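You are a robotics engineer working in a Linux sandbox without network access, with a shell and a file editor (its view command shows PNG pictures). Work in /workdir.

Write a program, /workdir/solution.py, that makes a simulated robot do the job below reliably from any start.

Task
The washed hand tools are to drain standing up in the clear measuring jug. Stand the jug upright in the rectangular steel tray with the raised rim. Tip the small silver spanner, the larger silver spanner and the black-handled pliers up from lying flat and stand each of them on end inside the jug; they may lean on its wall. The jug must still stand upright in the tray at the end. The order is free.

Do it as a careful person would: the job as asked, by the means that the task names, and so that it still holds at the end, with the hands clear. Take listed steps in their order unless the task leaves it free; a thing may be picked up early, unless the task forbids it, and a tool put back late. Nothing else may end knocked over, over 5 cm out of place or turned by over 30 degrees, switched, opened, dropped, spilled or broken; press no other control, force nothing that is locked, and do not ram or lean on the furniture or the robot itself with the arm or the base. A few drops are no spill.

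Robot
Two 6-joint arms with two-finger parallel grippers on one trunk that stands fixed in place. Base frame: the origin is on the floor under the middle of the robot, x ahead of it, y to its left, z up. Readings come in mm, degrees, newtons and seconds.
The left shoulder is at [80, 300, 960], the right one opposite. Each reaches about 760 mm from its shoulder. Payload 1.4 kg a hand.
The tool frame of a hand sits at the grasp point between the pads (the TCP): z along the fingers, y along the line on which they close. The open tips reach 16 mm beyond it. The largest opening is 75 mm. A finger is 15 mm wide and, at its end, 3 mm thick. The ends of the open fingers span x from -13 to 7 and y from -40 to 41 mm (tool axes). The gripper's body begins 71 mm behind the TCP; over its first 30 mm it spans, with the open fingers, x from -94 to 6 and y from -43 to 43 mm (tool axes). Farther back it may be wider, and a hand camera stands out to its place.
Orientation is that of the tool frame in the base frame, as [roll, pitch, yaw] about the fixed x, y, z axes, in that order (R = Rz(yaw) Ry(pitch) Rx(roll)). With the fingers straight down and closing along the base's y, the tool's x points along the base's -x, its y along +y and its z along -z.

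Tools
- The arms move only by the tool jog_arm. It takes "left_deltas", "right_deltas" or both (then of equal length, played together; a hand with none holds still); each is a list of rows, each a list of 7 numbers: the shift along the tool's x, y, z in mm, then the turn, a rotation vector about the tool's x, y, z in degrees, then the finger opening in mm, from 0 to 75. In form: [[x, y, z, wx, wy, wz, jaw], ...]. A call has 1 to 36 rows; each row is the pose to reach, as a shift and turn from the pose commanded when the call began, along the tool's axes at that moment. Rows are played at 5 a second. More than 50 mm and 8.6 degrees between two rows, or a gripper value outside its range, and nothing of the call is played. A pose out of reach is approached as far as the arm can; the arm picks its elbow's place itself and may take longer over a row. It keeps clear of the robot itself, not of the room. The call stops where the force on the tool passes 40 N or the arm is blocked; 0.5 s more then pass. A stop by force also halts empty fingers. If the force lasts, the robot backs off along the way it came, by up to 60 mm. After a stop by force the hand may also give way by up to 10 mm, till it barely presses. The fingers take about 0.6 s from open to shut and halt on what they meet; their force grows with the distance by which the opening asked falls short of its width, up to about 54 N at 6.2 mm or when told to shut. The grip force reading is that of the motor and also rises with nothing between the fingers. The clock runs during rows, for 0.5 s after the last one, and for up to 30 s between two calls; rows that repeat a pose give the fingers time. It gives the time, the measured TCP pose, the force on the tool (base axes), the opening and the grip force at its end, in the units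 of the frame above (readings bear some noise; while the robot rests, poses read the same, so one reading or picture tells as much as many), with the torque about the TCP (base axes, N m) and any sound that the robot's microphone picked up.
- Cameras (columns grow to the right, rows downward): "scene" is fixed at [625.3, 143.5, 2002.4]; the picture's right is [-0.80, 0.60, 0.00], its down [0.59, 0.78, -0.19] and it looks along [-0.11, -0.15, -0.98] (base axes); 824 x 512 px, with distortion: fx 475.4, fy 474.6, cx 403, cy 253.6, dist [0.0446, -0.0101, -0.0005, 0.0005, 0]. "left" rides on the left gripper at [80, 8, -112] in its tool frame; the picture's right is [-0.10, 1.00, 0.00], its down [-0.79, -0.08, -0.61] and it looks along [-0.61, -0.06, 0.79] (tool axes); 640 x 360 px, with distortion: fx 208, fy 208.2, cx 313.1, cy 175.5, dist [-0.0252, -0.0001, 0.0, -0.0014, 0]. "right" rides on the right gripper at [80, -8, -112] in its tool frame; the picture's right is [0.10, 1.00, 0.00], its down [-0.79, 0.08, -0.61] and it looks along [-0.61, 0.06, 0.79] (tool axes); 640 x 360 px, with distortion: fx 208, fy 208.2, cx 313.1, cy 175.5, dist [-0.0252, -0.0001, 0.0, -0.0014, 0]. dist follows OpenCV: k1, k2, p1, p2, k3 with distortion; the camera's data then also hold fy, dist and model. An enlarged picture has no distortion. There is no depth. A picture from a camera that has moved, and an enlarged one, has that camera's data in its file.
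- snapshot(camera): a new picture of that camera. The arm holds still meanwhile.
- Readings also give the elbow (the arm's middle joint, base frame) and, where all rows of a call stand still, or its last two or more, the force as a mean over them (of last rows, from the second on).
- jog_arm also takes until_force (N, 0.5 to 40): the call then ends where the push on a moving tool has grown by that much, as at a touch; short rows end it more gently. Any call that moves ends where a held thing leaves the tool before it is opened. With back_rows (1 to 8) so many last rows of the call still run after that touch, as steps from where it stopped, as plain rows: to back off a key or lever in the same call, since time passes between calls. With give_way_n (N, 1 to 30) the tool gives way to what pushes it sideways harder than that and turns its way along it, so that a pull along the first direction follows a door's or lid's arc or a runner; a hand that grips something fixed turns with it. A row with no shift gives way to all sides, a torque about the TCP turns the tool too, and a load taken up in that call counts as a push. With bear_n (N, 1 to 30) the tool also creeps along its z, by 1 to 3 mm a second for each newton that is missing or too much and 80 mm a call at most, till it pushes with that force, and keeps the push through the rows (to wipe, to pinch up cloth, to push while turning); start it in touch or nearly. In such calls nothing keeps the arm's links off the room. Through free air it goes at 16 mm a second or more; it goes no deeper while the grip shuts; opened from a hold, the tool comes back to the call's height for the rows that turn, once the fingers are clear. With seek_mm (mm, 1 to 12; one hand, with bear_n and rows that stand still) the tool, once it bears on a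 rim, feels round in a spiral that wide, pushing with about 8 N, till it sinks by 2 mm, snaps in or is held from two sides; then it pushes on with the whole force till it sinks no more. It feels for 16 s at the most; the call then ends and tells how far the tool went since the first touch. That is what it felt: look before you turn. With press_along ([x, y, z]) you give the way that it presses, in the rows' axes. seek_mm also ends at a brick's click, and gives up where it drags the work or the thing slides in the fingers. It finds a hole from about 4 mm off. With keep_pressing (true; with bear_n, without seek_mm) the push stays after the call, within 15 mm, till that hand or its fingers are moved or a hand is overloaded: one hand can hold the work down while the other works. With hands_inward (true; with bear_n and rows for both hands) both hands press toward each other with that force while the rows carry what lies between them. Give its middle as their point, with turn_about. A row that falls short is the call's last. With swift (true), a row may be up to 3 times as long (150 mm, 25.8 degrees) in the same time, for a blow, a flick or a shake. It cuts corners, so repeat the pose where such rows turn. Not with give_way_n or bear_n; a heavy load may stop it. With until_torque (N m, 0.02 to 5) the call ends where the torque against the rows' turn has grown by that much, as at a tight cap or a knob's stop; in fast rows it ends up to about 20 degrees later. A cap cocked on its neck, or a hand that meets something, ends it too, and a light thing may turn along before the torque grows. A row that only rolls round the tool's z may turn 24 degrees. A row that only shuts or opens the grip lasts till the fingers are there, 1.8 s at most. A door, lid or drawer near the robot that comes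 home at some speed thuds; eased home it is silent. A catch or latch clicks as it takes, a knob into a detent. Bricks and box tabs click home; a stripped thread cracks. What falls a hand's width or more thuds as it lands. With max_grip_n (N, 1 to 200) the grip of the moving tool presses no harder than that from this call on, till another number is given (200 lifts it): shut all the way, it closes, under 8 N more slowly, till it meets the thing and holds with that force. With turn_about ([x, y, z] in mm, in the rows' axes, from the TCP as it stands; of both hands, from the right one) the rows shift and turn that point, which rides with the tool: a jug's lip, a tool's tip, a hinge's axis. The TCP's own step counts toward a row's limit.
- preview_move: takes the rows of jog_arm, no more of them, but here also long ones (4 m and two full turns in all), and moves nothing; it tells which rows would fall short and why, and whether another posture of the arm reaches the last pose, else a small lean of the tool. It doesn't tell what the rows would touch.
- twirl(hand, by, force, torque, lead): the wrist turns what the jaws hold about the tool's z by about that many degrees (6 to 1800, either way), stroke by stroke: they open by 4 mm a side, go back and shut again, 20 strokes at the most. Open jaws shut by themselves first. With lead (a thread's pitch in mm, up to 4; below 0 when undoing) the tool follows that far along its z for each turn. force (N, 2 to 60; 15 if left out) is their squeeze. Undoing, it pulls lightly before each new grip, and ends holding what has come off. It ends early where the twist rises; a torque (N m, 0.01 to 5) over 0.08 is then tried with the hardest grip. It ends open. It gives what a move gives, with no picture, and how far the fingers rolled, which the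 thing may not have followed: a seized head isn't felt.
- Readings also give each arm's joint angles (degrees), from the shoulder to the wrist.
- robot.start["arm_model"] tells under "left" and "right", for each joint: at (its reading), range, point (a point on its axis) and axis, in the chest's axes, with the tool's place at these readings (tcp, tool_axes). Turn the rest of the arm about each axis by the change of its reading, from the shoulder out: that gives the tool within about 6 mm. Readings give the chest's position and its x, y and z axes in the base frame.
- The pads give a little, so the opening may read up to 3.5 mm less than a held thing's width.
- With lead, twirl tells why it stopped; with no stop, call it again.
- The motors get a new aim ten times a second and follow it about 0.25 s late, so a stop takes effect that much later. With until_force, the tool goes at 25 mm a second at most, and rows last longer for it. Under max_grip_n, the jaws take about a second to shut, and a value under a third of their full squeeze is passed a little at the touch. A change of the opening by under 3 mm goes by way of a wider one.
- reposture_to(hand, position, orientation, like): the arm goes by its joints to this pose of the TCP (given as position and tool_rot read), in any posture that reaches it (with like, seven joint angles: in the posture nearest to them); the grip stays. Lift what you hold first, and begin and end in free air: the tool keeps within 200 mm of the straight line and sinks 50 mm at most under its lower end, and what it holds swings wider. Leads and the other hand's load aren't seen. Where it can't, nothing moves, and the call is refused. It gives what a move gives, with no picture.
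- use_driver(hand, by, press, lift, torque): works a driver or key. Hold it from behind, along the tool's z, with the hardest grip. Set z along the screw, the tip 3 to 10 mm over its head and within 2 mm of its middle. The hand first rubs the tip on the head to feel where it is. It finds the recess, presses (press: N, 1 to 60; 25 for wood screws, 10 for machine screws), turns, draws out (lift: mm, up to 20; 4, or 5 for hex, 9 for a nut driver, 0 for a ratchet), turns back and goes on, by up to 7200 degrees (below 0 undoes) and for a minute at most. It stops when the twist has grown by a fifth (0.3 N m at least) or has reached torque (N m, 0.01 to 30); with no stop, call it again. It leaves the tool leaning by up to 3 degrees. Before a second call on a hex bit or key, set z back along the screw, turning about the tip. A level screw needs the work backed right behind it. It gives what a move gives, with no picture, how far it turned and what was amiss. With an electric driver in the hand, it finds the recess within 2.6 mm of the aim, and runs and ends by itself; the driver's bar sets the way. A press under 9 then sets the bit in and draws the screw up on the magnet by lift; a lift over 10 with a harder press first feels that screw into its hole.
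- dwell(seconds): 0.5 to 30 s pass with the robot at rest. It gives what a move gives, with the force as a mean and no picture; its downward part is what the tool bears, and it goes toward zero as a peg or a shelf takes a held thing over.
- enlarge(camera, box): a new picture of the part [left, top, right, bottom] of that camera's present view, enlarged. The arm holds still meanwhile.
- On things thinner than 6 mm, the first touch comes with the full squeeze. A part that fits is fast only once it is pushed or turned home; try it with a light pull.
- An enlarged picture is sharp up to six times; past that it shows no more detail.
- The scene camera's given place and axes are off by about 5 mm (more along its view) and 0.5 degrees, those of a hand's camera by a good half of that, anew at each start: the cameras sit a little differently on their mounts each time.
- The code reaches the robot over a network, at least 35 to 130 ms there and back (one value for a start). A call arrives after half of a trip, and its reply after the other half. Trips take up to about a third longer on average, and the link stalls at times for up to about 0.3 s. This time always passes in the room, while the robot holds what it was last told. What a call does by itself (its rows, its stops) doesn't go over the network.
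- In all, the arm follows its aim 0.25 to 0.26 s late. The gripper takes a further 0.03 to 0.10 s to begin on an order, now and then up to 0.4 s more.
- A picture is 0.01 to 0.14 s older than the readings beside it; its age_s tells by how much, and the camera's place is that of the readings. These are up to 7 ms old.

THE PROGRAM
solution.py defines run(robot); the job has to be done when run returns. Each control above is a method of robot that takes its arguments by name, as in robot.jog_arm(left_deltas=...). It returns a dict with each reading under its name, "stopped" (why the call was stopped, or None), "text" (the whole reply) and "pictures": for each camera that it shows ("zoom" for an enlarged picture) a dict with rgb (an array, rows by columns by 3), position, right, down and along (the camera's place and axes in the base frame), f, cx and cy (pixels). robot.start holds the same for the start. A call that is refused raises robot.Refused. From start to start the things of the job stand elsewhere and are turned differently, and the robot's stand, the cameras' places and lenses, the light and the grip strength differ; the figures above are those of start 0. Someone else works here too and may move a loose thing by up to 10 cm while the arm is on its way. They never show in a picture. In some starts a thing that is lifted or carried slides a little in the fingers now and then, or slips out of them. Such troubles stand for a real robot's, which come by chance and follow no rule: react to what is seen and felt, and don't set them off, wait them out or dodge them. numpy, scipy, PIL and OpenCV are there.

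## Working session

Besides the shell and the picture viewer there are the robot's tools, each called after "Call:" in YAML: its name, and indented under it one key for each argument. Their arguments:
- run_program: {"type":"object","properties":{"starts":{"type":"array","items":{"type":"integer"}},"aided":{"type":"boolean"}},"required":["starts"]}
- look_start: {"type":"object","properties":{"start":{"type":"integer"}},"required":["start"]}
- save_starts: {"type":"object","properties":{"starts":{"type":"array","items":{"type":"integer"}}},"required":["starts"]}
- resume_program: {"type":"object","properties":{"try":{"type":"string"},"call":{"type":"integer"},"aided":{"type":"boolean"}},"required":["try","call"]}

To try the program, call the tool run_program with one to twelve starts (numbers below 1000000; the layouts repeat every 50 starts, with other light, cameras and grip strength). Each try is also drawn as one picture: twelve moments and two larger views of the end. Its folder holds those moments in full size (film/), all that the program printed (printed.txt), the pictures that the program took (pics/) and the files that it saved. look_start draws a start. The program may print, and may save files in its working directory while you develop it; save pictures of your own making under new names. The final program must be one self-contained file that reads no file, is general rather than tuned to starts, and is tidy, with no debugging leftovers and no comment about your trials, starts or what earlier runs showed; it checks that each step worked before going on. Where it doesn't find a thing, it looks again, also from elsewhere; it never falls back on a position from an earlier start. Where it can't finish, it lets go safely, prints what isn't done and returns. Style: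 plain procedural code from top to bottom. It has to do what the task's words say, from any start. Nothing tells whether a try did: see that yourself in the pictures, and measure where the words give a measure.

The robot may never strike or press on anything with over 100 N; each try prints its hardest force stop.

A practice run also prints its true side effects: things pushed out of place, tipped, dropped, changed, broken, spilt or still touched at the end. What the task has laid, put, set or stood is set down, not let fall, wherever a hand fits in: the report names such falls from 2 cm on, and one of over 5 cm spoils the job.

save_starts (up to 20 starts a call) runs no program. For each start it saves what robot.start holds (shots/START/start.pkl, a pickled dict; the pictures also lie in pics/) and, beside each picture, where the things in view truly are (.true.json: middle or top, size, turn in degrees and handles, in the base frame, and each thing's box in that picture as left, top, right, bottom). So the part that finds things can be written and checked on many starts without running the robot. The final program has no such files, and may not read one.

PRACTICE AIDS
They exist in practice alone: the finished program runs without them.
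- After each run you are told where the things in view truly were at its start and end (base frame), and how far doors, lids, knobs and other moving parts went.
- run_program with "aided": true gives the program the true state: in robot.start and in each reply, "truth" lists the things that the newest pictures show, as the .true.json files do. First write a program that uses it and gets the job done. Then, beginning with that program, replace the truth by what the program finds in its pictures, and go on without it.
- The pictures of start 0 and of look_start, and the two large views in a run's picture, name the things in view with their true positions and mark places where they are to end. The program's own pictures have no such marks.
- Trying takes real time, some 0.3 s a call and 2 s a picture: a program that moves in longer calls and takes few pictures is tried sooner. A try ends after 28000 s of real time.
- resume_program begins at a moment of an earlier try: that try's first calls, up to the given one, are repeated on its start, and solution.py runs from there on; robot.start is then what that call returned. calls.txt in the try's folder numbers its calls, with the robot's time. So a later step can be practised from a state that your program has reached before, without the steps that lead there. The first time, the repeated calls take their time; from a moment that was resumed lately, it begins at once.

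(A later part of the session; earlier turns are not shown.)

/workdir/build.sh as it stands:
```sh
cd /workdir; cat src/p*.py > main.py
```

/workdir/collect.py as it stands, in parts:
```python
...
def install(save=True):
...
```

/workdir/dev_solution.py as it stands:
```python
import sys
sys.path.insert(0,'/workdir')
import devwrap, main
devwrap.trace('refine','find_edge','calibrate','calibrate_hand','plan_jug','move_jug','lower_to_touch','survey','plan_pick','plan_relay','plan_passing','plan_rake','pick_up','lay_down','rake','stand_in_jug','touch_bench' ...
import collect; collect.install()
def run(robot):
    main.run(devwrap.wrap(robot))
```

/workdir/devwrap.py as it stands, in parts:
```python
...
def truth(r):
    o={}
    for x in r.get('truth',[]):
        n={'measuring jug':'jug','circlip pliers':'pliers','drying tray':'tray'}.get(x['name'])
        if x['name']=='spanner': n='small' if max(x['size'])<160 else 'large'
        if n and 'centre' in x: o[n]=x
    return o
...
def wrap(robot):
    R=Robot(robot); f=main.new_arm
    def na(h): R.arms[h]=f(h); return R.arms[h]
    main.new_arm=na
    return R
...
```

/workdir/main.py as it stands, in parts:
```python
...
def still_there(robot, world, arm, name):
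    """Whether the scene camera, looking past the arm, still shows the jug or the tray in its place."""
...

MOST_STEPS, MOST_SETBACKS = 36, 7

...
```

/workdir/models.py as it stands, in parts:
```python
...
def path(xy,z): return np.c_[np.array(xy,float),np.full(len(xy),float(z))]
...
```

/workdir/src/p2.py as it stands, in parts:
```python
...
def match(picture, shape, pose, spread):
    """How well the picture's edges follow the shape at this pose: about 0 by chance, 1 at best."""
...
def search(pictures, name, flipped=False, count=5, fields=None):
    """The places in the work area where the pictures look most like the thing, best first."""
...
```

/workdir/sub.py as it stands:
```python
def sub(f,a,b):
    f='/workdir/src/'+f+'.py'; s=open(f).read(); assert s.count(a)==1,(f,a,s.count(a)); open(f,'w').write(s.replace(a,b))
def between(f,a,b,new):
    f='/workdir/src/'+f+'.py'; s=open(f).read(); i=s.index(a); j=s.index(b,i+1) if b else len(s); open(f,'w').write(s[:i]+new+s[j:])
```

```bash
cd /workdir; python hi.py 040_start76 | cut -c1-150 | head -48; grep -a -n -B22 -A8 -m1 "stand_in_jug\|lay_down.*slipped" runs/040_start76/log.txt | cut -c1-210
```

```text
== 040_start76
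28 CAL right [0.2 -0.2 -0.1 -0.2 -0.4 3.6] [1.8 -5.1 -0.4] (0.52,0.69)
46 CAL [-0.5 0.1 -0.3 0.3 -0.2 0.3] [3.3 -6.2 -5.6] (0.42,0.57)
49 still_there(right jug) -> True 
55 still_there(right tray) -> True 
63 move_jug -> None 
71 plan_pick(small -4.50) -> grip(a24 b0 [46.7 -0. 16.7]) 
77 WATCH [501.5 -201. 1143.5]
80 hover(small {place:[559.3 367.4 243.7] ([538.6 325.5 916.7],.)) -> (0.58,([546. 317.9 916.7],.)) 
93 stopped in row 10 (left hand): the held thing left the tool; the commanded pose is now the
93 stand_in_jug -> the small slipped out of the fingers 
112 change_in_jug -> 0.00 
112 put_in_jug -> the small slipped out of the fingers 
124 plan_rake(large 190) -> (([646.2 347.8 915.5],.),[-131. -1. 0.],0,[508.8 348.1 275.9]) 
127 hover(large {place:[628.7 349. 270.4] ([646.2 347.8 915.5],.)) -> (0.83,([650.6 338.4 915.5],.)) 
145 rake -> None 
159 plan_pick(large -4.50) -> grip(a18 b0 [53.3 -0. 16.8]) 
164 WATCH [391.3 -112. 1144.4]
167 hover(large {place:[507.6 349. 270.8] ([508.3 295.7 916.8],.)) -> (0.62,([509.8 292.3 916.8],.)) 
180 stopped in row 17 (left hand): the held thing left the tool; the commanded pose is now the
180 stand_in_jug -> the large slipped out of the fingers 
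200 put_in_jug -> the large slipped out of the fingers 
215 plan_relay(large) -> (grip(a-38 b0 [-46.4 0. 16.6]),[566. 295. 240.]) 
217 hover(large {place:[560.9 203.7 246. ],F ([579.8 246.1 916.6],.)) -> (0.78,([579.8 246.1 916.6],.)) 
241 lay_down -> None 
257 plan_pick(large -4.50) -> grip(a12 b0 [51.9 -0. 16.7]) 
262 WATCH [391.3 -112.8 1141.3]
265 hover(large {place:[565.6 297. 239.3],F ([539.2 252.3 916.7],.)) -> (0.67,([539. 248.6 916.7],.)) 
279 still_there(jug) -> True 
280 SIDE large fit 0.38 turn [-1. -1.2 -0.2] foot moved 3 tilt plan 96 est 97 true 83 [-6.5 -1.7 -2.2]
297 lower_into_jug -> 3.23 
314 change_in_jug -> 3179.16 
314 put_in_jug -> None 
330 plan_relay(pliers) -> (grip(a-38 b20 [-62.2 -22.7 18.3]),[616. 350. 300.]) 
332 hover(pliers {place:[680.7 345.7 269.9] ([658.2 407.9 918.3],.)) -> (0.47,([658.2 407.9 918.3],.)) 
345 stopped in row 7 (left hand): the held thing left the tool; the commanded pose is now the 
345 lay_down -> the pliers slipped out of the fingers 
362 plan_relay(pliers) -> (grip(a10 b-20 [-68.3 -21.7 18.4]),[641. 350. 300.]) 
365 hover(pliers {place:[666. 344.7 279.7] ([633. 408.3 918.4],.)) -> (0.41,([634. 405.5 918.4],.)) 
365 pick_up -> the pliers did not show under the hand 
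383 plan_relay(pliers) -> (grip(a10 b-20 [-68.3 -21.7 18.4]),[641. 350. 300.]) 
386 hover(pliers {place:[666. 344.8 279.6] ([633.2 408.5 918.4],.)) -> (0.42,([634.1 404.8 918.4],.)) 
398 stopped in row 5 (left hand): the held thing left the tool; the commanded pose is now the 
398 pick_up -> the pliers slipped out of the fingers 
416 plan_relay(pliers) -> (grip(a10 b-20 [-68.3 -21.7 18.4]),[641. 350. 300.]) 
419 hover(pliers {place:[662.4 342.9 271.2] ([639.2 410.7 918.4],.)) -> (0.12,([642.5 429.4 918.4],.)) 
419 pick_up -> the pliers did not show under the hand 
438 plan_rake(pliers 190) -> (([742.3 437.6 914.2],.),[-92. -62.2 0. ],0,[697.1 358.1 348.5]) 
124-  #77 snapshot right jug[609,35,976]y-105t0z904 small[560,370,903]y-117t1z899 large[630,350,904]y-90t1z898 pliers[700,350,905]y-90t0z898 tray[625,58,909]y63t0z900
125-WATCH [ 501.5 -201.  1143.5]
126-  #78 t136.1 l n26 err [-3.6 0.1 -0.1] [-0.2 -0.2 0.4] at [ 422.4 487.9 1016.3] F[-4.6, -0.9, -1.6] w38.2/38 g0.0 
127-  #79 t139.4 l n14 err [-1.8 0.1 2. ] [-0.7 -0.1 0.4] at [536.7 325.6 963.4] F[-9.7, 2.7, -2.6] w38.2/38 g0.0 
128-  #80 snapshot left jug[609,35,976]y-105t0z904 small[560,370,903]y-117t1z899 large[630,350,904]y-90t1z898 pliers[700,350,905]y-90t0z898 tray[625,58,909]y63t0z900
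129-seen_from_hand(left small spanner {place:[559.3 367.4 243.7],flipped:False,fit:0.85,doubts:0} ([538.6 325.5 916.7],.)) -> (0.58,([546. 317.9 916.7],.)) [0.2s]
130-  #81 t142.0 l n8 err [-1.8 1.4 2.5] [-0.2 0.1 -0.2] at [544.3 319.4 935. ] F[-4.3, 1.9, -0.5] w38.2/38 g0.0 
131-  #82 t142.8 l n1 err [-1.2 2.3 3.1] [-0.3 -0.1 -0.2] at [546.6 318.3 936. ] F[-5.3, 2.1, -0.7] w38.2/38 g0.2 
132-  #83 t143.6 l n1 err [0.1 1. 6.3] [-0.3 -0.4 -0.2] at [547.9 317.2 934.7] F[3.3, -0.6, 1.5] w38.2/38 g0.1 
133-  #84 t144.4 l n1 err [1. 0.9 7.4] [-0.5 -0.7 -0.1] at [548.7 317.9 931.4] F[3.4, -0.7, 2.0] w38.2/38 g0.0 
134-  #85 t145.2 l n1 err [1. 1.1 6.6] [-0.5 -0.7 -0.2] at [548.8 317.1 927.1] F[3.6, -0.7, 2.1] w38.2/38 g0.1 
135-  #86 t146.0 l n1 err [0.7 0.9 6.7] [-0.4 -0.7 -0.1] at [548.8 317.1 923.7] F[0.0, -0.2, 1.5] w38.2/38 g0.2 
136-  #87 t146.8 l n1 err [0.5 0.8 6.5] [-0.4 -0.6 -0.2] at [548.3 317.1 919. ] F[0.8, 0.3, 1.8] w38.2/38 g0.1 
137-  #88 t147.6 l n1 err [1. 0.6 5.7] [-0.4 -0.6 -0.2] at [548.8 317.1 914.2] F[1.2, 0.5, 0.5] w38.2/38 g0.0 
138-  #89 t148.4 l n1 err [1.2 0.6 8.2] [-0.4 -0.7 -0.2] at [548.6 317.4 912.6] F[4.1, -0.5, 2.4] w38.2/38 g0.1 
139-  #90 t149.2 l n1 err [ 1.4 2. 11.7] [ 0.7 -1. -0.2] at [549.2 318.2 912.6] F[3.8, -1.5, 4.8] w38.2/38 g0.1 
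140-lower_to_touch(left 894.65 11 923.65) -> True [0.0s]
141-touch_bench(left ([546. 317.9 916.7],.)) -> True [0.0s]
142-  #91 t150.2 l n1 err [ 2.7 2.7 12.3] [ 1.2 -1.5 -0.2] at [550.3 319.4 913. ] F[1.9, -1.8, 3.0] w13.7/0 g54.8 
143-  #92 t153.0 l n11 err [-1.  0.8 -4.7] [ 0.4 0.6 -0.2] at [546.7 317.2 954.2] F[-1.7, 0.1, -2.3] w13.7/0 g55.1 
144-pick_up(left small spanner grip(a24 b0 [46.7 -0.  16.7])) -> None [0.3s]
145-  #93 t155.6 l n31 err [ -10.2 212.4 -206.7] [ 82.9 26.3 -34.7] at [ 576.9 269.5 1011.5] F[0.1, -0.2, 1.0] w0.1/0 g42.9 stopped in row 10 (left hand): the held thing left the tool; the commanded pose is now
146:stand_in_jug(left small spanner grip(a24 b0 [46.7 -0.  16.7]) (right,pic)) -> the small spanner slipped out of the fingers [0.1s]
147-  #94 t161.4 l n26 err [2.3 2. 2.9] [ 0.7 0.8 -0.2] at [ 225.8 559.8 1119.8] F[2.9, 2.8, 6.0] w0.1/0 g41.7  ('heard', 'thud')
148-  #95 t164.2 l n11 err [0.1 0.5 7.6] [ 1.2 0.4 -0.2] at [ 152.9 543.3 1092.4] F[0.4, 0.4, 1.7] w0.1/0 g42.5 
149-  #96 reposture_to 
150-  #97 t170.8 r n26 err [ 0.7 -0.1 2. ] [0.2 0.4 0.4] at [ 196.9 -551.5 1097.8] F[2.2, -2.3, 2.6] w75.1/75 g0.0 
151-  #98 t172.6 r n6 err [-0.6 1.  2.2] [0.1 0.3 0.2] at [ 156.7 -552. 1090.4] F[1.8, -1.7, 3.0] w75.1/75 g0.1 
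152-  #99 reposture_to 
153-  #100 enlarge scene jug[609,35,976]y-105t0z904 small[313,30,3]y126t1z-1 large[630,350,904]y-90t1z898 pliers[700,350,905]y-90t0z898
154-  #101 enlarge scene jug[609,35,976]y-105t0z904 small[313,30,3]y126t1z-1 large[630,350,904]y-90t1z898 pliers[700,350,905]y-90t0z898
```

View /workdir/runs/040_start76/film.png

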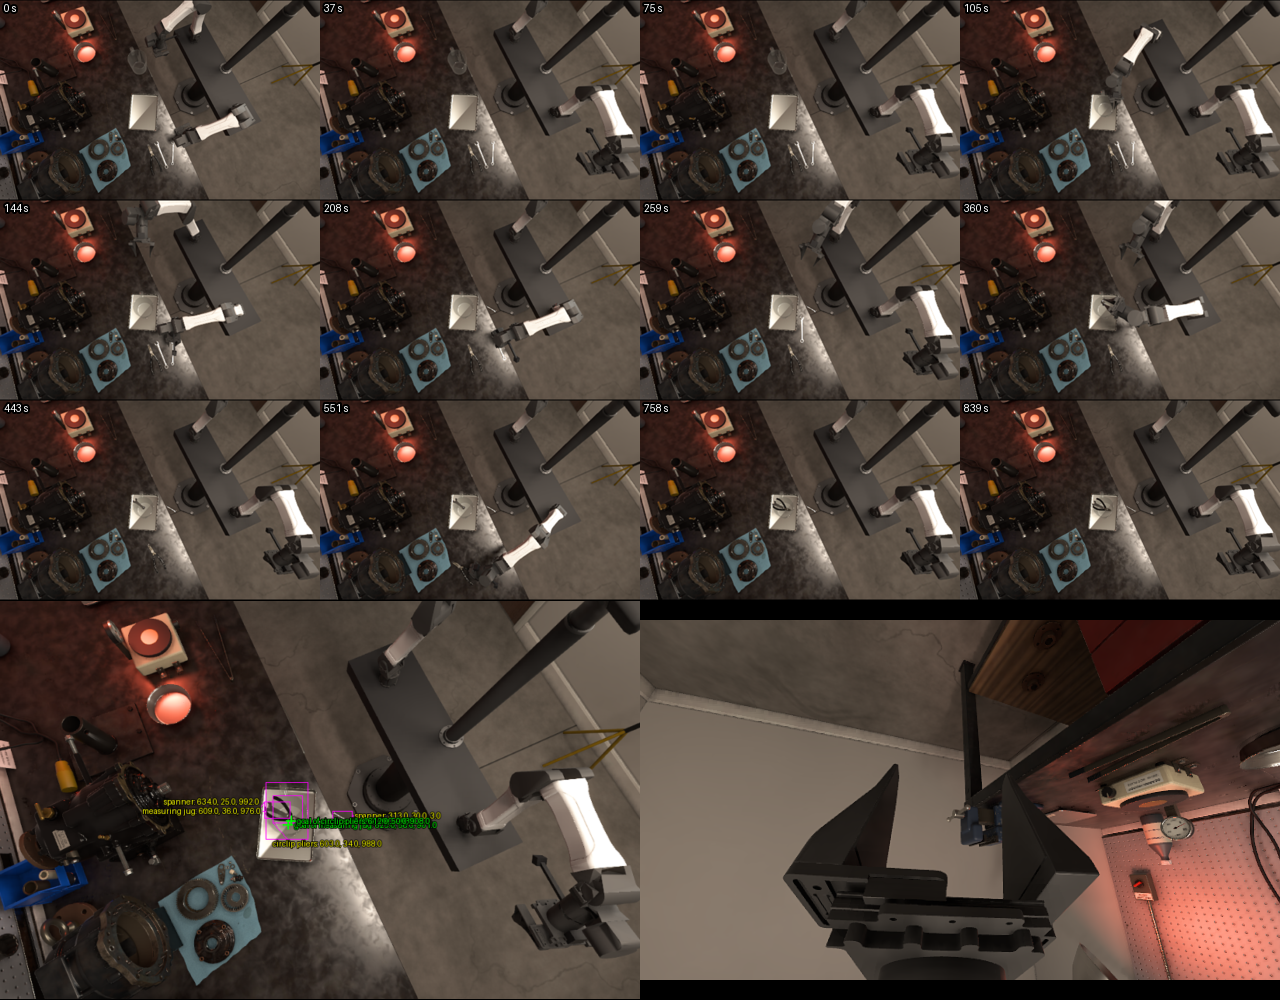

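```bash
cd /workdir; cat > t_slips.py <<'EOF'
import re,glob,sys,numpy as np
n=0
for r in sorted(sum((glob.glob(f'runs/{p}*') for p in sys.argv[1:]),[])):
    try: L=open(r+'/log.txt').read().split('\n')
    except: continue
    n+=1; edge=None; name=None
    for i,l in enumerate(L):
        if l.startswith('find_edge'): edge=float(l.split('->')[1].split()[0])
        m=re.match(r'seen_from_hand\(\w+ (\w+)',l)
        if m: name=m[1]
        if l.startswith('still_there(right jug') : name=name or 'jug'
        if 'held thing left' in l:
            at=np.array(re.search(r'at \[(.*?)\]',l)[1].split(),float); row=re.search(r'n(\d+) .*row (\d+)',l)
            nxt=next((x for x in L[i:] if 'enlarge' in x and (name or 'jug')+'[' in x),None)
            act=next((x.split('(')[0] for x in L[i:] if not x.startswith('  #') and x.split('(')[0] in('pick_up','lay_down','stand_in_jug','carry_jug','move_jug')),'')
            m=nxt and re.search((name or 'jug')+r'\[(-?\d+),(-?\d+),(-?\d+)\]',nxt)
            p=np.array(m.groups(),float) if m else np.full(3,np.nan)
            print(r[5:].replace('start',''),name,act,f'row {row[2]}/{row[1]}','h',int(at[2]-900),'in',int(at[0]-(edge or 0)),'moved',(p-at)[:2].round(),'z',p[2],'lands in',int(p[0]-(edge or 0)) if m else '?')
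print(n,'runs')
EOF
python t_slips.py 02 03 04
```

```text
022_0 pliers stand_in_jug row 22/31 h 289 in 170 moved [88. 81.] z 905.0 lands in 259
022_12 large stand_in_jug row 11/36 h 195 in 133 moved [ 8. 33.] z 904.0 lands in 141
025_12 pliers pick_up row 11/11 h 62 in 196 moved [ 42. -35.] z 905.0 lands in 238
025_62 jug carry_jug row 8/25 h 185 in 152 moved [-30. -30.] z 972.0 lands in 122
025_7 large pick_up row 11/11 h 57 in 147 moved [-0. 56.] z 904.0 lands in 147
027_10 large stand_in_jug row 14/30 h 145 in 82 moved [-7. 80.] z 904.0 lands in 75
027_10 large pick_up row 11/11 h 44 in 58 moved [ 18. -57.] z 904.0 lands in 77
027_10 pliers pick_up row 1/21 h 49 in 139 moved [35. 22.] z 905.0 lands in 174
027_10 pliers pick_up row 1/26 h 60 in 138 moved [30. 55.] z 905.0 lands in 168
027_50 small stand_in_jug row 16/31 h 143 in 130 moved [20. 68.] z 907.0 lands in 150
027_57 pliers pick_up row 11/11 h 58 in 156 moved [32. 58.] z 905.0 lands in 188
028_103 small pick_up row 11/11 h 52 in 29 moved [ 7. 14.] z 903.0 lands in 37
028_58 large stand_in_jug row 16/26 h 169 in 96 moved [28. 11.] z 904.0 lands in 125
028_64 large stand_in_jug row 1/7 h 298 in 104 moved [ -8. -28.] z 981.0 lands in 96
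028_69 pliers lay_down row 6/7 h 50 in 144 moved [-0. 49.] z 905.0 lands in 144
028_69 pliers stand_in_jug row 18/30 h 250 in 102 moved [62. 35.] z 915.0 lands in 165
029_103 pliers stand_in_jug row 14/36 h 179 in 84 moved [-41.  86.] z 905.0 lands in 43
029_153 large lay_down row 11/11 h 63 in 88 moved [-2. 25.] z 904.0 lands in 86
029_153 large stand_in_jug row 3/29 h 59 in 42 moved [ 39. -42.] z 904.0 lands in 82
029_66 large pick_up row 11/11 h 47 in 154 moved [-11.  62.] z 904.0 lands in 143
032_71 small pick_up row 11/11 h 50 in 20 moved [27. 44.] z 903.0 lands in 48
032_71 pliers pick_up row 1/26 h 52 in 163 moved [16. 36.] z 905.0 lands in 179
038_29 pliers pick_up row 1/21 h 51 in 115 moved [37. 28.] z 905.0 lands in 152
040_76 small stand_in_jug row 10/31 h 111 in 100 moved [-264. -240.] z 3.0 lands in -163
040_76 large stand_in_jug row 17/36 h 205 in 114 moved [-30.  20.] z 904.0 lands in 84
040_76 pliers lay_down row 7/14 h 68 in 153 moved [ 55. -49.] z 905.0 lands in 208
040_76 pliers pick_up row 5/11 h 28 in 162 moved [ 43. -60.] z 905.0 lands in 205
040_77 large pick_up row 11/11 h 46 in 153 moved [ -8. -50.] z 904.0 lands in 146
53 runs
```

```bash
cd /workdir; grep -a "#93 \|#180 " runs/040_start76/log.txt | cut -c150-500; sed -n '88,96p' runs/040_start76/calls.txt; ls runs/040_start76/film; grep -a -h "held thing left" runs/027_start50/log.txt runs/028_start58/log.txt runs/022_start12/log.txt| cut -c230-420
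```

```text
: the held thing left the tool; the commanded pose is now the measured one
the held thing left the tool; the commanded pose is now the measured one
88 147.6 s jog_arm
89 148.4 s jog_arm
90 149.2 s jog_arm
91 150.2 s jog_arm
92 153.0 s jog_arm
93 155.6 s jog_arm
94 161.4 s jog_arm
95 164.2 s jog_arm
96 165.0 s reposture_to
00_0s.png
01_37s.png
02_75s.png
03_105s.png
04_144s.png
05_208s.png
06_259s.png
07_360s.png
08_443s.png
09_551s.png
10_758s.png
11_839s.png
```

```bash
cd /workdir; cat > solution.py <<'EOF'
import sys,pickle
sys.path.insert(0,'/workdir')
import devwrap, main
import collect; collect.install(False)
class Done(Exception): pass
def run(robot):
    R=devwrap.wrap(robot); calls=[]
    class P:
        start=robot.start; Refused=robot.Refused
        def __getattr__(s,n):
            def w(**k):
                r=getattr(R,n)(**k); calls.append((n,k))
                if r.get('stopped') and 'held thing' in r['stopped']:
                    print(len(calls),r['clock'],r['stopped'],r.get('heard'),r['left_position'])
                    pickle.dump(calls,open('/workdir/keep/slip76.pkl','wb'))
                    for i in range(5):
                        q=robot.snapshot(camera='scene'); print(q['clock'],q.get('heard'),devwrap.truth(q).get('small',{}).get('centre'))
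                    raise Done
                if len(calls)>125: raise Done
                return r
            return w
    try: main.run(P())
    except Done: pass
EOF
```

```text
(no output)
```

Call:
run_program:
  starts: [76]
  aided: true

```text
start 76: the program crashed; ended at 161 s after 95 calls; force stops 0; side effects: spanner is still touched; picture: runs/041_start76/film.png
truly, at the start (base frame, mm): measuring jug middle [530.0, -256.0, 972.0], turned -87.0 degrees; drying tray top [625.0, 58.0, 901.0], turned 63.0 degrees; spanner middle [560.0, 370.0, 903.0], turned -117.0 degrees; oil jug top [529.0, -241.0, 904.0], turned -87.0 degrees; spanner middle [630.0, 350.0, 904.0], turned -90.0 degrees; circlip pliers middle [700.0, 350.0, 905.0], turned -90.0 degrees; pliers handle middle [670.0, 369.0, 906.0], turned to -0.0 degrees (shut 0.0, open 14.0); drying tray middle [625.0, 58.0, 909.0], turned 63.0 degrees; spanners drawer middle [660.0, -300.0, 740.0], slid to 0.0 (shut 0.0, open 400.0); cross screwdriver middle [680.0, -430.0, 730.0], turned -90.0 degrees; bearings drawer middle [660.0, -300.0, 624.0], slid to 0.0 (shut 0.0, open 400.0)
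truly, at the end (base frame, mm): measuring jug middle [612.0, 42.0, 976.0], turned -111.0 degrees; drying tray top [625.0, 58.0, 901.0], turned 63.0 degrees; spanner middle [606.0, 60.0, 1170.0], turned 159.0 degrees; oil jug top [617.0, 56.0, 908.0], turned -111.0 degrees; spanner middle [630.0, 350.0, 904.0], turned -90.0 degrees; circlip pliers middle [700.0, 350.0, 905.0], turned -90.0 degrees; drying tray middle [625.0, 58.0, 909.0], turned 63.0 degrees; bolted input shaft middle [885.0, -134.0, 1112.0], turned to 0.0 degrees (shut 0.0, open 360.0); spanners drawer middle [660.0, -300.0, 740.0], slid to 0.0 (shut 0.0, open 400.0); neutral switch middle [839.0, 154.0, 910.0], turned -135.0 degrees; washer middle [840.0, 112.0, 901.0], turned -90.0 degrees; breather middle [842.0, 133.0, 907.0], turned 37.0 degrees; shift arm middle [880.0, 121.0, 908.0], turned -109.0 degrees; pump drive gear middle [861.0, 204.0, 907.0], turned -96.0 degrees; inner mounting bolt middle [1015.0, 44.0, 1148.0], turned to 0.0 degrees (shut 0.0, open 14283.0); pump ring gear middle [866.0, 204.0, 907.0], turned -95.0 degrees
truly, parts that move: pliers handle turns from 0 (shut) to 14 (open) degrees: -0 at the start, -0 to -0 on the way, -0 at the end; spanners drawer slides from 0 (shut) to 400 (open) mm: 0 at the start, 0 to 0 on the way, 0 at the end; bearings drawer slides from 0 (shut) to 400 (open) mm: 0 at the start, 0 to 0 on the way, 0 at the end; bolted input shaft turns from 0 (shut) to 360 (open) degrees: 0 at the start, 0 to 0 on the way, 0 at the end; inner mounting bolt turns from 0 (shut) to 14283 (open) degrees: 0 at the start, 0 to 0 on the way, 0 at the end
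Traceback (most recent call last):
  File "solution.py", line 22, in run
    try: main.run(P())
         ~~~~~~~~^^^^^
  File "/workdir/main.py", line 1692, in run
    do_job(robot, world, arms)
    ~~~~~~^^^^^^^^^^^^^^^^^^^^
  File "/workdir/main.py", line 1677, in do_job
    tried, trouble = (tool_step if jug_in_tray(world) else jug_step)(robot, world, arms)
                     ~~~~~~~~~~~~~~~~~~~~~~~~~~~~~~~~~~~~~~~~~~~~~~~^^^^^^^^^^^^^^^^^^^^
  File "/workdir/main.py", line 1656, in tool_step
    trouble = action(robot, world, arm, name, *details)
  File "/workdir/collect.py", line 19, in h2
    r=h(robot,world,arm,name,grip); D['result']=r; D['scene_after']=slim(zoom(robot,world,on_bench(j)[0],600)); D['truth_after']=devwrap.truth(robot.last)
  File "/workdir/main.py", line 1589, in put_in_jug
    trouble = stand_in_jug(robot, world, arm, name, grip, watch)
  File "/workdir/main.py", line 1560, in stand_in_jug
    fit, seen = hanging_grip(watch[1], placed_picture(robot, watch[0]), arm, name, thing, grip)
                ~~~~~~~~~~~~^^^^^^^^^^^^^^^^^^^^^^^^^^^^^^^^^^^^^^^^^^^^^^^^^^^^^^^^^^^^^^^^^^^
  File "/workdir/collect.py", line 8, in f2
    fit,seen=f(empty,picture,arm,name,thing,grip); T=devwrap.truth(S['r'].last).get(name.split()[0]); H=hand_pose(arm)
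                                                     ~~~~~~~~~~~~~^^^^^^^^^^^^^
  File "/workdir/devwrap.py", line 30, in truth
    for x in r.get('truth',[]):
             ^^^^^
AttributeError: 'function' object has no attribute 'get'
```

```bash
cd /workdir; cat > solution.py <<'EOF'
import sys
sys.path.insert(0,'/workdir')
import devwrap
def run(robot):
    print(robot.start['clock'],robot.start.get('stopped'),robot.start.get('heard'),robot.start['left_position'],robot.start['left_tool_rot'],robot.start['left_grip_width'])
    for i in range(4):
        q=robot.snapshot(camera='scene'); t=devwrap.truth(q).get('small',{}); print(q['clock'],q.get('heard'),t.get('centre'),t.get('tilt'),t.get('yaw'))
EOF
```

```text
(no output)
```

Call:
resume_program:
  try: "040_start76"
  call: 93
  aided: true

```text
start 76: the program crashed; ended at 156 s after 1 calls; force stops 0; side effects: spanner on the floor; spanner was dropped, not set down; picture: runs/042_start76/film.png
truly, at the start (base frame, mm): measuring jug middle [530.0, -256.0, 972.0], turned -87.0 degrees; drying tray top [625.0, 58.0, 901.0], turned 63.0 degrees; spanner middle [560.0, 370.0, 903.0], turned -117.0 degrees; oil jug top [529.0, -241.0, 904.0], turned -87.0 degrees; spanner middle [630.0, 350.0, 904.0], turned -90.0 degrees; circlip pliers middle [700.0, 350.0, 905.0], turned -90.0 degrees; pliers handle middle [670.0, 369.0, 906.0], turned to -0.0 degrees (shut 0.0, open 14.0); drying tray middle [625.0, 58.0, 909.0], turned 63.0 degrees; spanners drawer middle [660.0, -300.0, 740.0], slid to 0.0 (shut 0.0, open 400.0); cross screwdriver middle [680.0, -430.0, 730.0], turned -90.0 degrees; bearings drawer middle [660.0, -300.0, 624.0], slid to 0.0 (shut 0.0, open 400.0)
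truly, at the end (base frame, mm): measuring jug middle [609.0, 35.0, 976.0], turned -105.0 degrees; drying tray top [625.0, 58.0, 901.0], turned 63.0 degrees; spanner middle [280.0, 45.0, 30.0], turned 55.0 degrees; oil jug top [613.0, 50.0, 908.0], turned -105.0 degrees; spanner middle [630.0, 350.0, 904.0], turned -90.0 degrees; circlip pliers middle [700.0, 350.0, 905.0], turned -90.0 degrees; pliers handle middle [670.0, 369.0, 906.0], turned to -0.0 degrees (shut 0.0, open 14.0); drying tray middle [625.0, 58.0, 909.0], turned 63.0 degrees; neutral switch middle [839.0, 154.0, 910.0], turned -135.0 degrees; pump drive gear middle [861.0, 204.0, 907.0], turned -96.0 degrees; pump ring gear middle [866.0, 204.0, 907.0], turned -95.0 degrees; breather middle [842.0, 133.0, 907.0], turned 37.0 degrees; washer middle [840.0, 112.0, 901.0], turned -90.0 degrees; shift arm middle [880.0, 121.0, 908.0], turned -109.0 degrees; bolted input shaft middle [885.0, -134.0, 1112.0], turned to 0.0 degrees (shut 0.0, open 360.0); blue shop towel middle [949.0, 229.0, 900.0], its own corners [[829.0, 332.0, 902.0], [831.0, 79.0, 900.0], [1088.0, 118.0, 901.0], [1058.0, 389.0, 900.0]], 100% lying open
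truly, parts that move: pliers handle turns from 0 (shut) to 14 (open) degrees: -0 at the start, -0 to -0 on the way, -0 at the end; spanners drawer slides from 0 (shut) to 400 (open) mm: 0 at the start, 0 to 0 on the way, 0 at the end; bearings drawer slides from 0 (shut) to 400 (open) mm: 0 at the start, 0 to 0 on the way, 0 at the end; bolted input shaft turns from 0 (shut) to 360 (open) degrees: 0 at the start, 0 to 0 on the way, 0 at the end
155.6 stopped in row 10 (left hand): the held thing left the tool; the commanded pose is now the measured one None [573.8, 272.3, 1013.4] [153.7, -11.5, 93.6] 0.2
Traceback (most recent call last):
  File "solution.py", line 7, in run
    q=robot.snapshot(camera='scene'); t=devwrap.truth(q).get('small',{}); print(q['clock'],q.get('heard'),t.get('centre'),t.get('tilt'),t.get('yaw'))
                                                                                ~^^^^^^^^^
KeyError: 'clock'
```

```bash
cd /workdir; cp dev_solution.py solution.py; python hi.py 040_start76 | cut -c1-150 | sed -n '47,70p'; python hi.py 040_start73 | cut -c1-150 | head -10;  grep -a -B12 -A3 "move_jug.*missed" runs/040_start73/log.txt | cut -c1-200; python hi.py 040_start78 | cut -c1-150 | sed -n '6,16p'
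```

```text
419 pick_up -> the pliers did not show under the hand 
438 plan_rake(pliers 190) -> (([742.3 437.6 914.2],.),[-92. -62.2 0. ],0,[697.1 358.1 348.5]) 
440 hover(pliers {place:[761.1 385.8 304.1] ([742.3 437.6 914.2],.)) -> (0.32,([742.3 437.6 914.2],.)) 
440 rake -> the pliers did not show under the hand 
457 plan_rake(pliers 190) -> (([742.2 437.6 914.2],.),[-91.9 -62.2 0. ],0,[697.1 358. 348.6]) 
459 hover(pliers {place:[761. 385.7 304.1] ([742.2 437.6 914.2],.)) -> (0.32,([742.2 437.6 914.2],.)) 
477 rake -> None 
492 plan_relay(pliers) -> (grip(a-38 b-10 [-48.5 -20.3 17.7]),[641. 350. 300.]) 
494 hover(pliers {place:[705. 361.3 338.8] ([652.5 359.9 917.7],.)) -> (0.40,([652.5 359.9 917.7],.)) 
494 pick_up -> the pliers did not show under the hand 
511 plan_relay(pliers) -> (grip(a-38 b-10 [-48.5 -20.3 17.7]),[641. 350. 300.]) 
513 hover(pliers {place:[705. 361.3 338.8] ([652.5 359.9 917.7],.)) -> (0.39,([652.5 359.9 917.7],.)) 
539 lay_down -> None 
556 plan_pick(pliers -4.50) -> grip(a8 b10 [-64.1 -19.8 17.7]) 
561 WATCH [392.2 -111.6 1141.3]
563 hover(pliers {place:[650.9 350.9 304.4] ([598.3 392.6 917.7],.)) -> (0.55,([599.4 393.9 917.7],.)) 
579 still_there(jug) -> True 
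580 SIDE pliers fit 0.41 turn [6.3 3.1 0.8] foot moved 11 tilt plan 95 est 92 true 95 [-2.1 -6.6 -0.3]
597 lower_into_jug -> 3.73 
615 change_in_jug -> 7317.06 
615 put_in_jug -> None 
jug[609,36,976]y-105t0z904 small[313,30,3]y126t1z-1 large[634,25,992]y-32t107z907 pliers[603,34,988]y148t58z905
== 040_start73
29 CAL right [-0.1 0.3 0.4 2.7 0.1 0.4] [-1.3 -1.2 -9.9] (0.54,0.75)
47 CAL [-0.3 -0.4 -0. 1.1 0.8 1. ] [-8.8 -7.5 -2.2] (0.41,0.52)
49 still_there(right jug) -> True 
53 move_jug -> the fingers missed the jug's wall 
62 still_there(right jug) -> True 
68 still_there(right tray) -> True 
76 move_jug -> None 
83 plan_pick(small -4.50) -> grip(a30 b0 [48. -0. 16.4]) 
89 WATCH [422.7 -230.3 1119.8]
survey() -> None [0.3s]
CAL left [-0.3 -0.4 -0.   1.1  0.8  1. ] [-8.8 -7.5 -2.2] (0.41,0.52)
calibrate_hand(left) -> True [3.1s]
plan_jug(right) -> (([ 19.9 -53.4 140. ],.),[493.9 -8.6 246.8]) [0.5s]
  #48 t83.2 r n21 err [ 0.7 -1.5 -4.2] [0.1 0.6 0. ] at [ 540.1 -297.5 1100.9] F[-6.3, -2.4, -3.6] w49.8/50 g0.0 
  #49 enlarge scene jug[505,-320,972]y117t0z900 small[466,493,903]y-95t1z899 large[530,350,904]y-90t1z898 pliers[600,350,905]y-90t0z898 tray[505,-5,909]y1t0z900
refine(pic jug [ 500.7 -337.3 116.8]) -> (0.28,[ 500.5 -336.8 116.9]) [0.0s]
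still_there(right jug) -> True [0.1s]
  #50 t85.9 r n10 err [-1.7 -1.  1.2] [-0.3 0.2 -0. ] at [ 537.7 -296.5 1041.2] F[-1.6, -0.9, -0.6] w49.8/50 g0.0 
  #51 t87.1 r n1 err [-1.4 -0.7 1.5] [-0.2 0. -0. ] at [ 538. -296.1 1041.6] F[-4.0, -1.9, -2.6] w0.0/0 g39.1 
  #52 t88.0 r n1 err [-0.9 -0.3 1.5] [-0.1 -0.1 0. ] at [ 538.7 -296. 1041.9] F[-1.4, -0.6, -0.3] w30.0/30 g0.1 
  #53 t90.6 r n10 err [ 1.4 -0.2 -0.6] [ 0.3 0.1 -0. ] at [ 540.9 -295.6 1104.4] F[6.4, 1.1, 4.4] w30.0/30 g0.1 
move_jug(right ([ 19.9 -53.4 140. ],.) [493.9 -8.6 246.8]) -> the fingers missed the jug's wall [0.1s]
  #54 t95.4 r n21 err [0.6 0.9 0.8] [0.2 0.1 0.1] at [ 145.6 -538.9 1071.1] F[2.3, -2.0, 2.1] w30.0/30 g0.1 
  #55 reposture_to 
  #56 enlarge scene jug[559,-300,972]y113t0z900 small[466,493,903]y-95t1z899 large[530,350,904]y-90t1z898 pliers[600,350,905]y-90t0z898
63 move_jug -> None 
71 plan_pick(small -4.50) -> grip(a30 b0 [-52. 0. 16.4]) 
77 WATCH [412.9 -159.3 1100.9]
79 hover(small {place:[439.6 442.2 323.9] ([397.6 472.8 916.4],.)) -> (0.78,([399.4 471.2 916.4],.)) 
90 pick_up -> the fingers missed the small 
90 put_in_jug -> the fingers missed the small 
106 plan_pick(small -4.50) -> grip(a24 b0 [-50.7 0. 16.7]) 
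112 WATCH [411.8 -161.3 1102.3]
114 hover(small {place:[457.4 481.5 325.7] ([415.6 510.1 916.7],.)) -> (0.68,([417.4 508.7 916.7],.)) 
128 still_there(jug) -> True 
129 SIDE small fit 0.35 turn [11.3 -2. 5.3] foot moved 4 tilt plan 91 est 93 true 94 [-8.9 -1.6 2.3]
```

```bash
cd /workdir; python - <<'EOF'
from sub import *
sub('p9','MOST_STEPS, MOST_SETBACKS = 36, 7','MOST_STEPS, MOST_SETBACKS = 44, 10')
EOF
sh build.sh; rm -rf src_v7; cp -r src src_v7; cmp solution.py dev_solution.py
```

```text
(no output)
```

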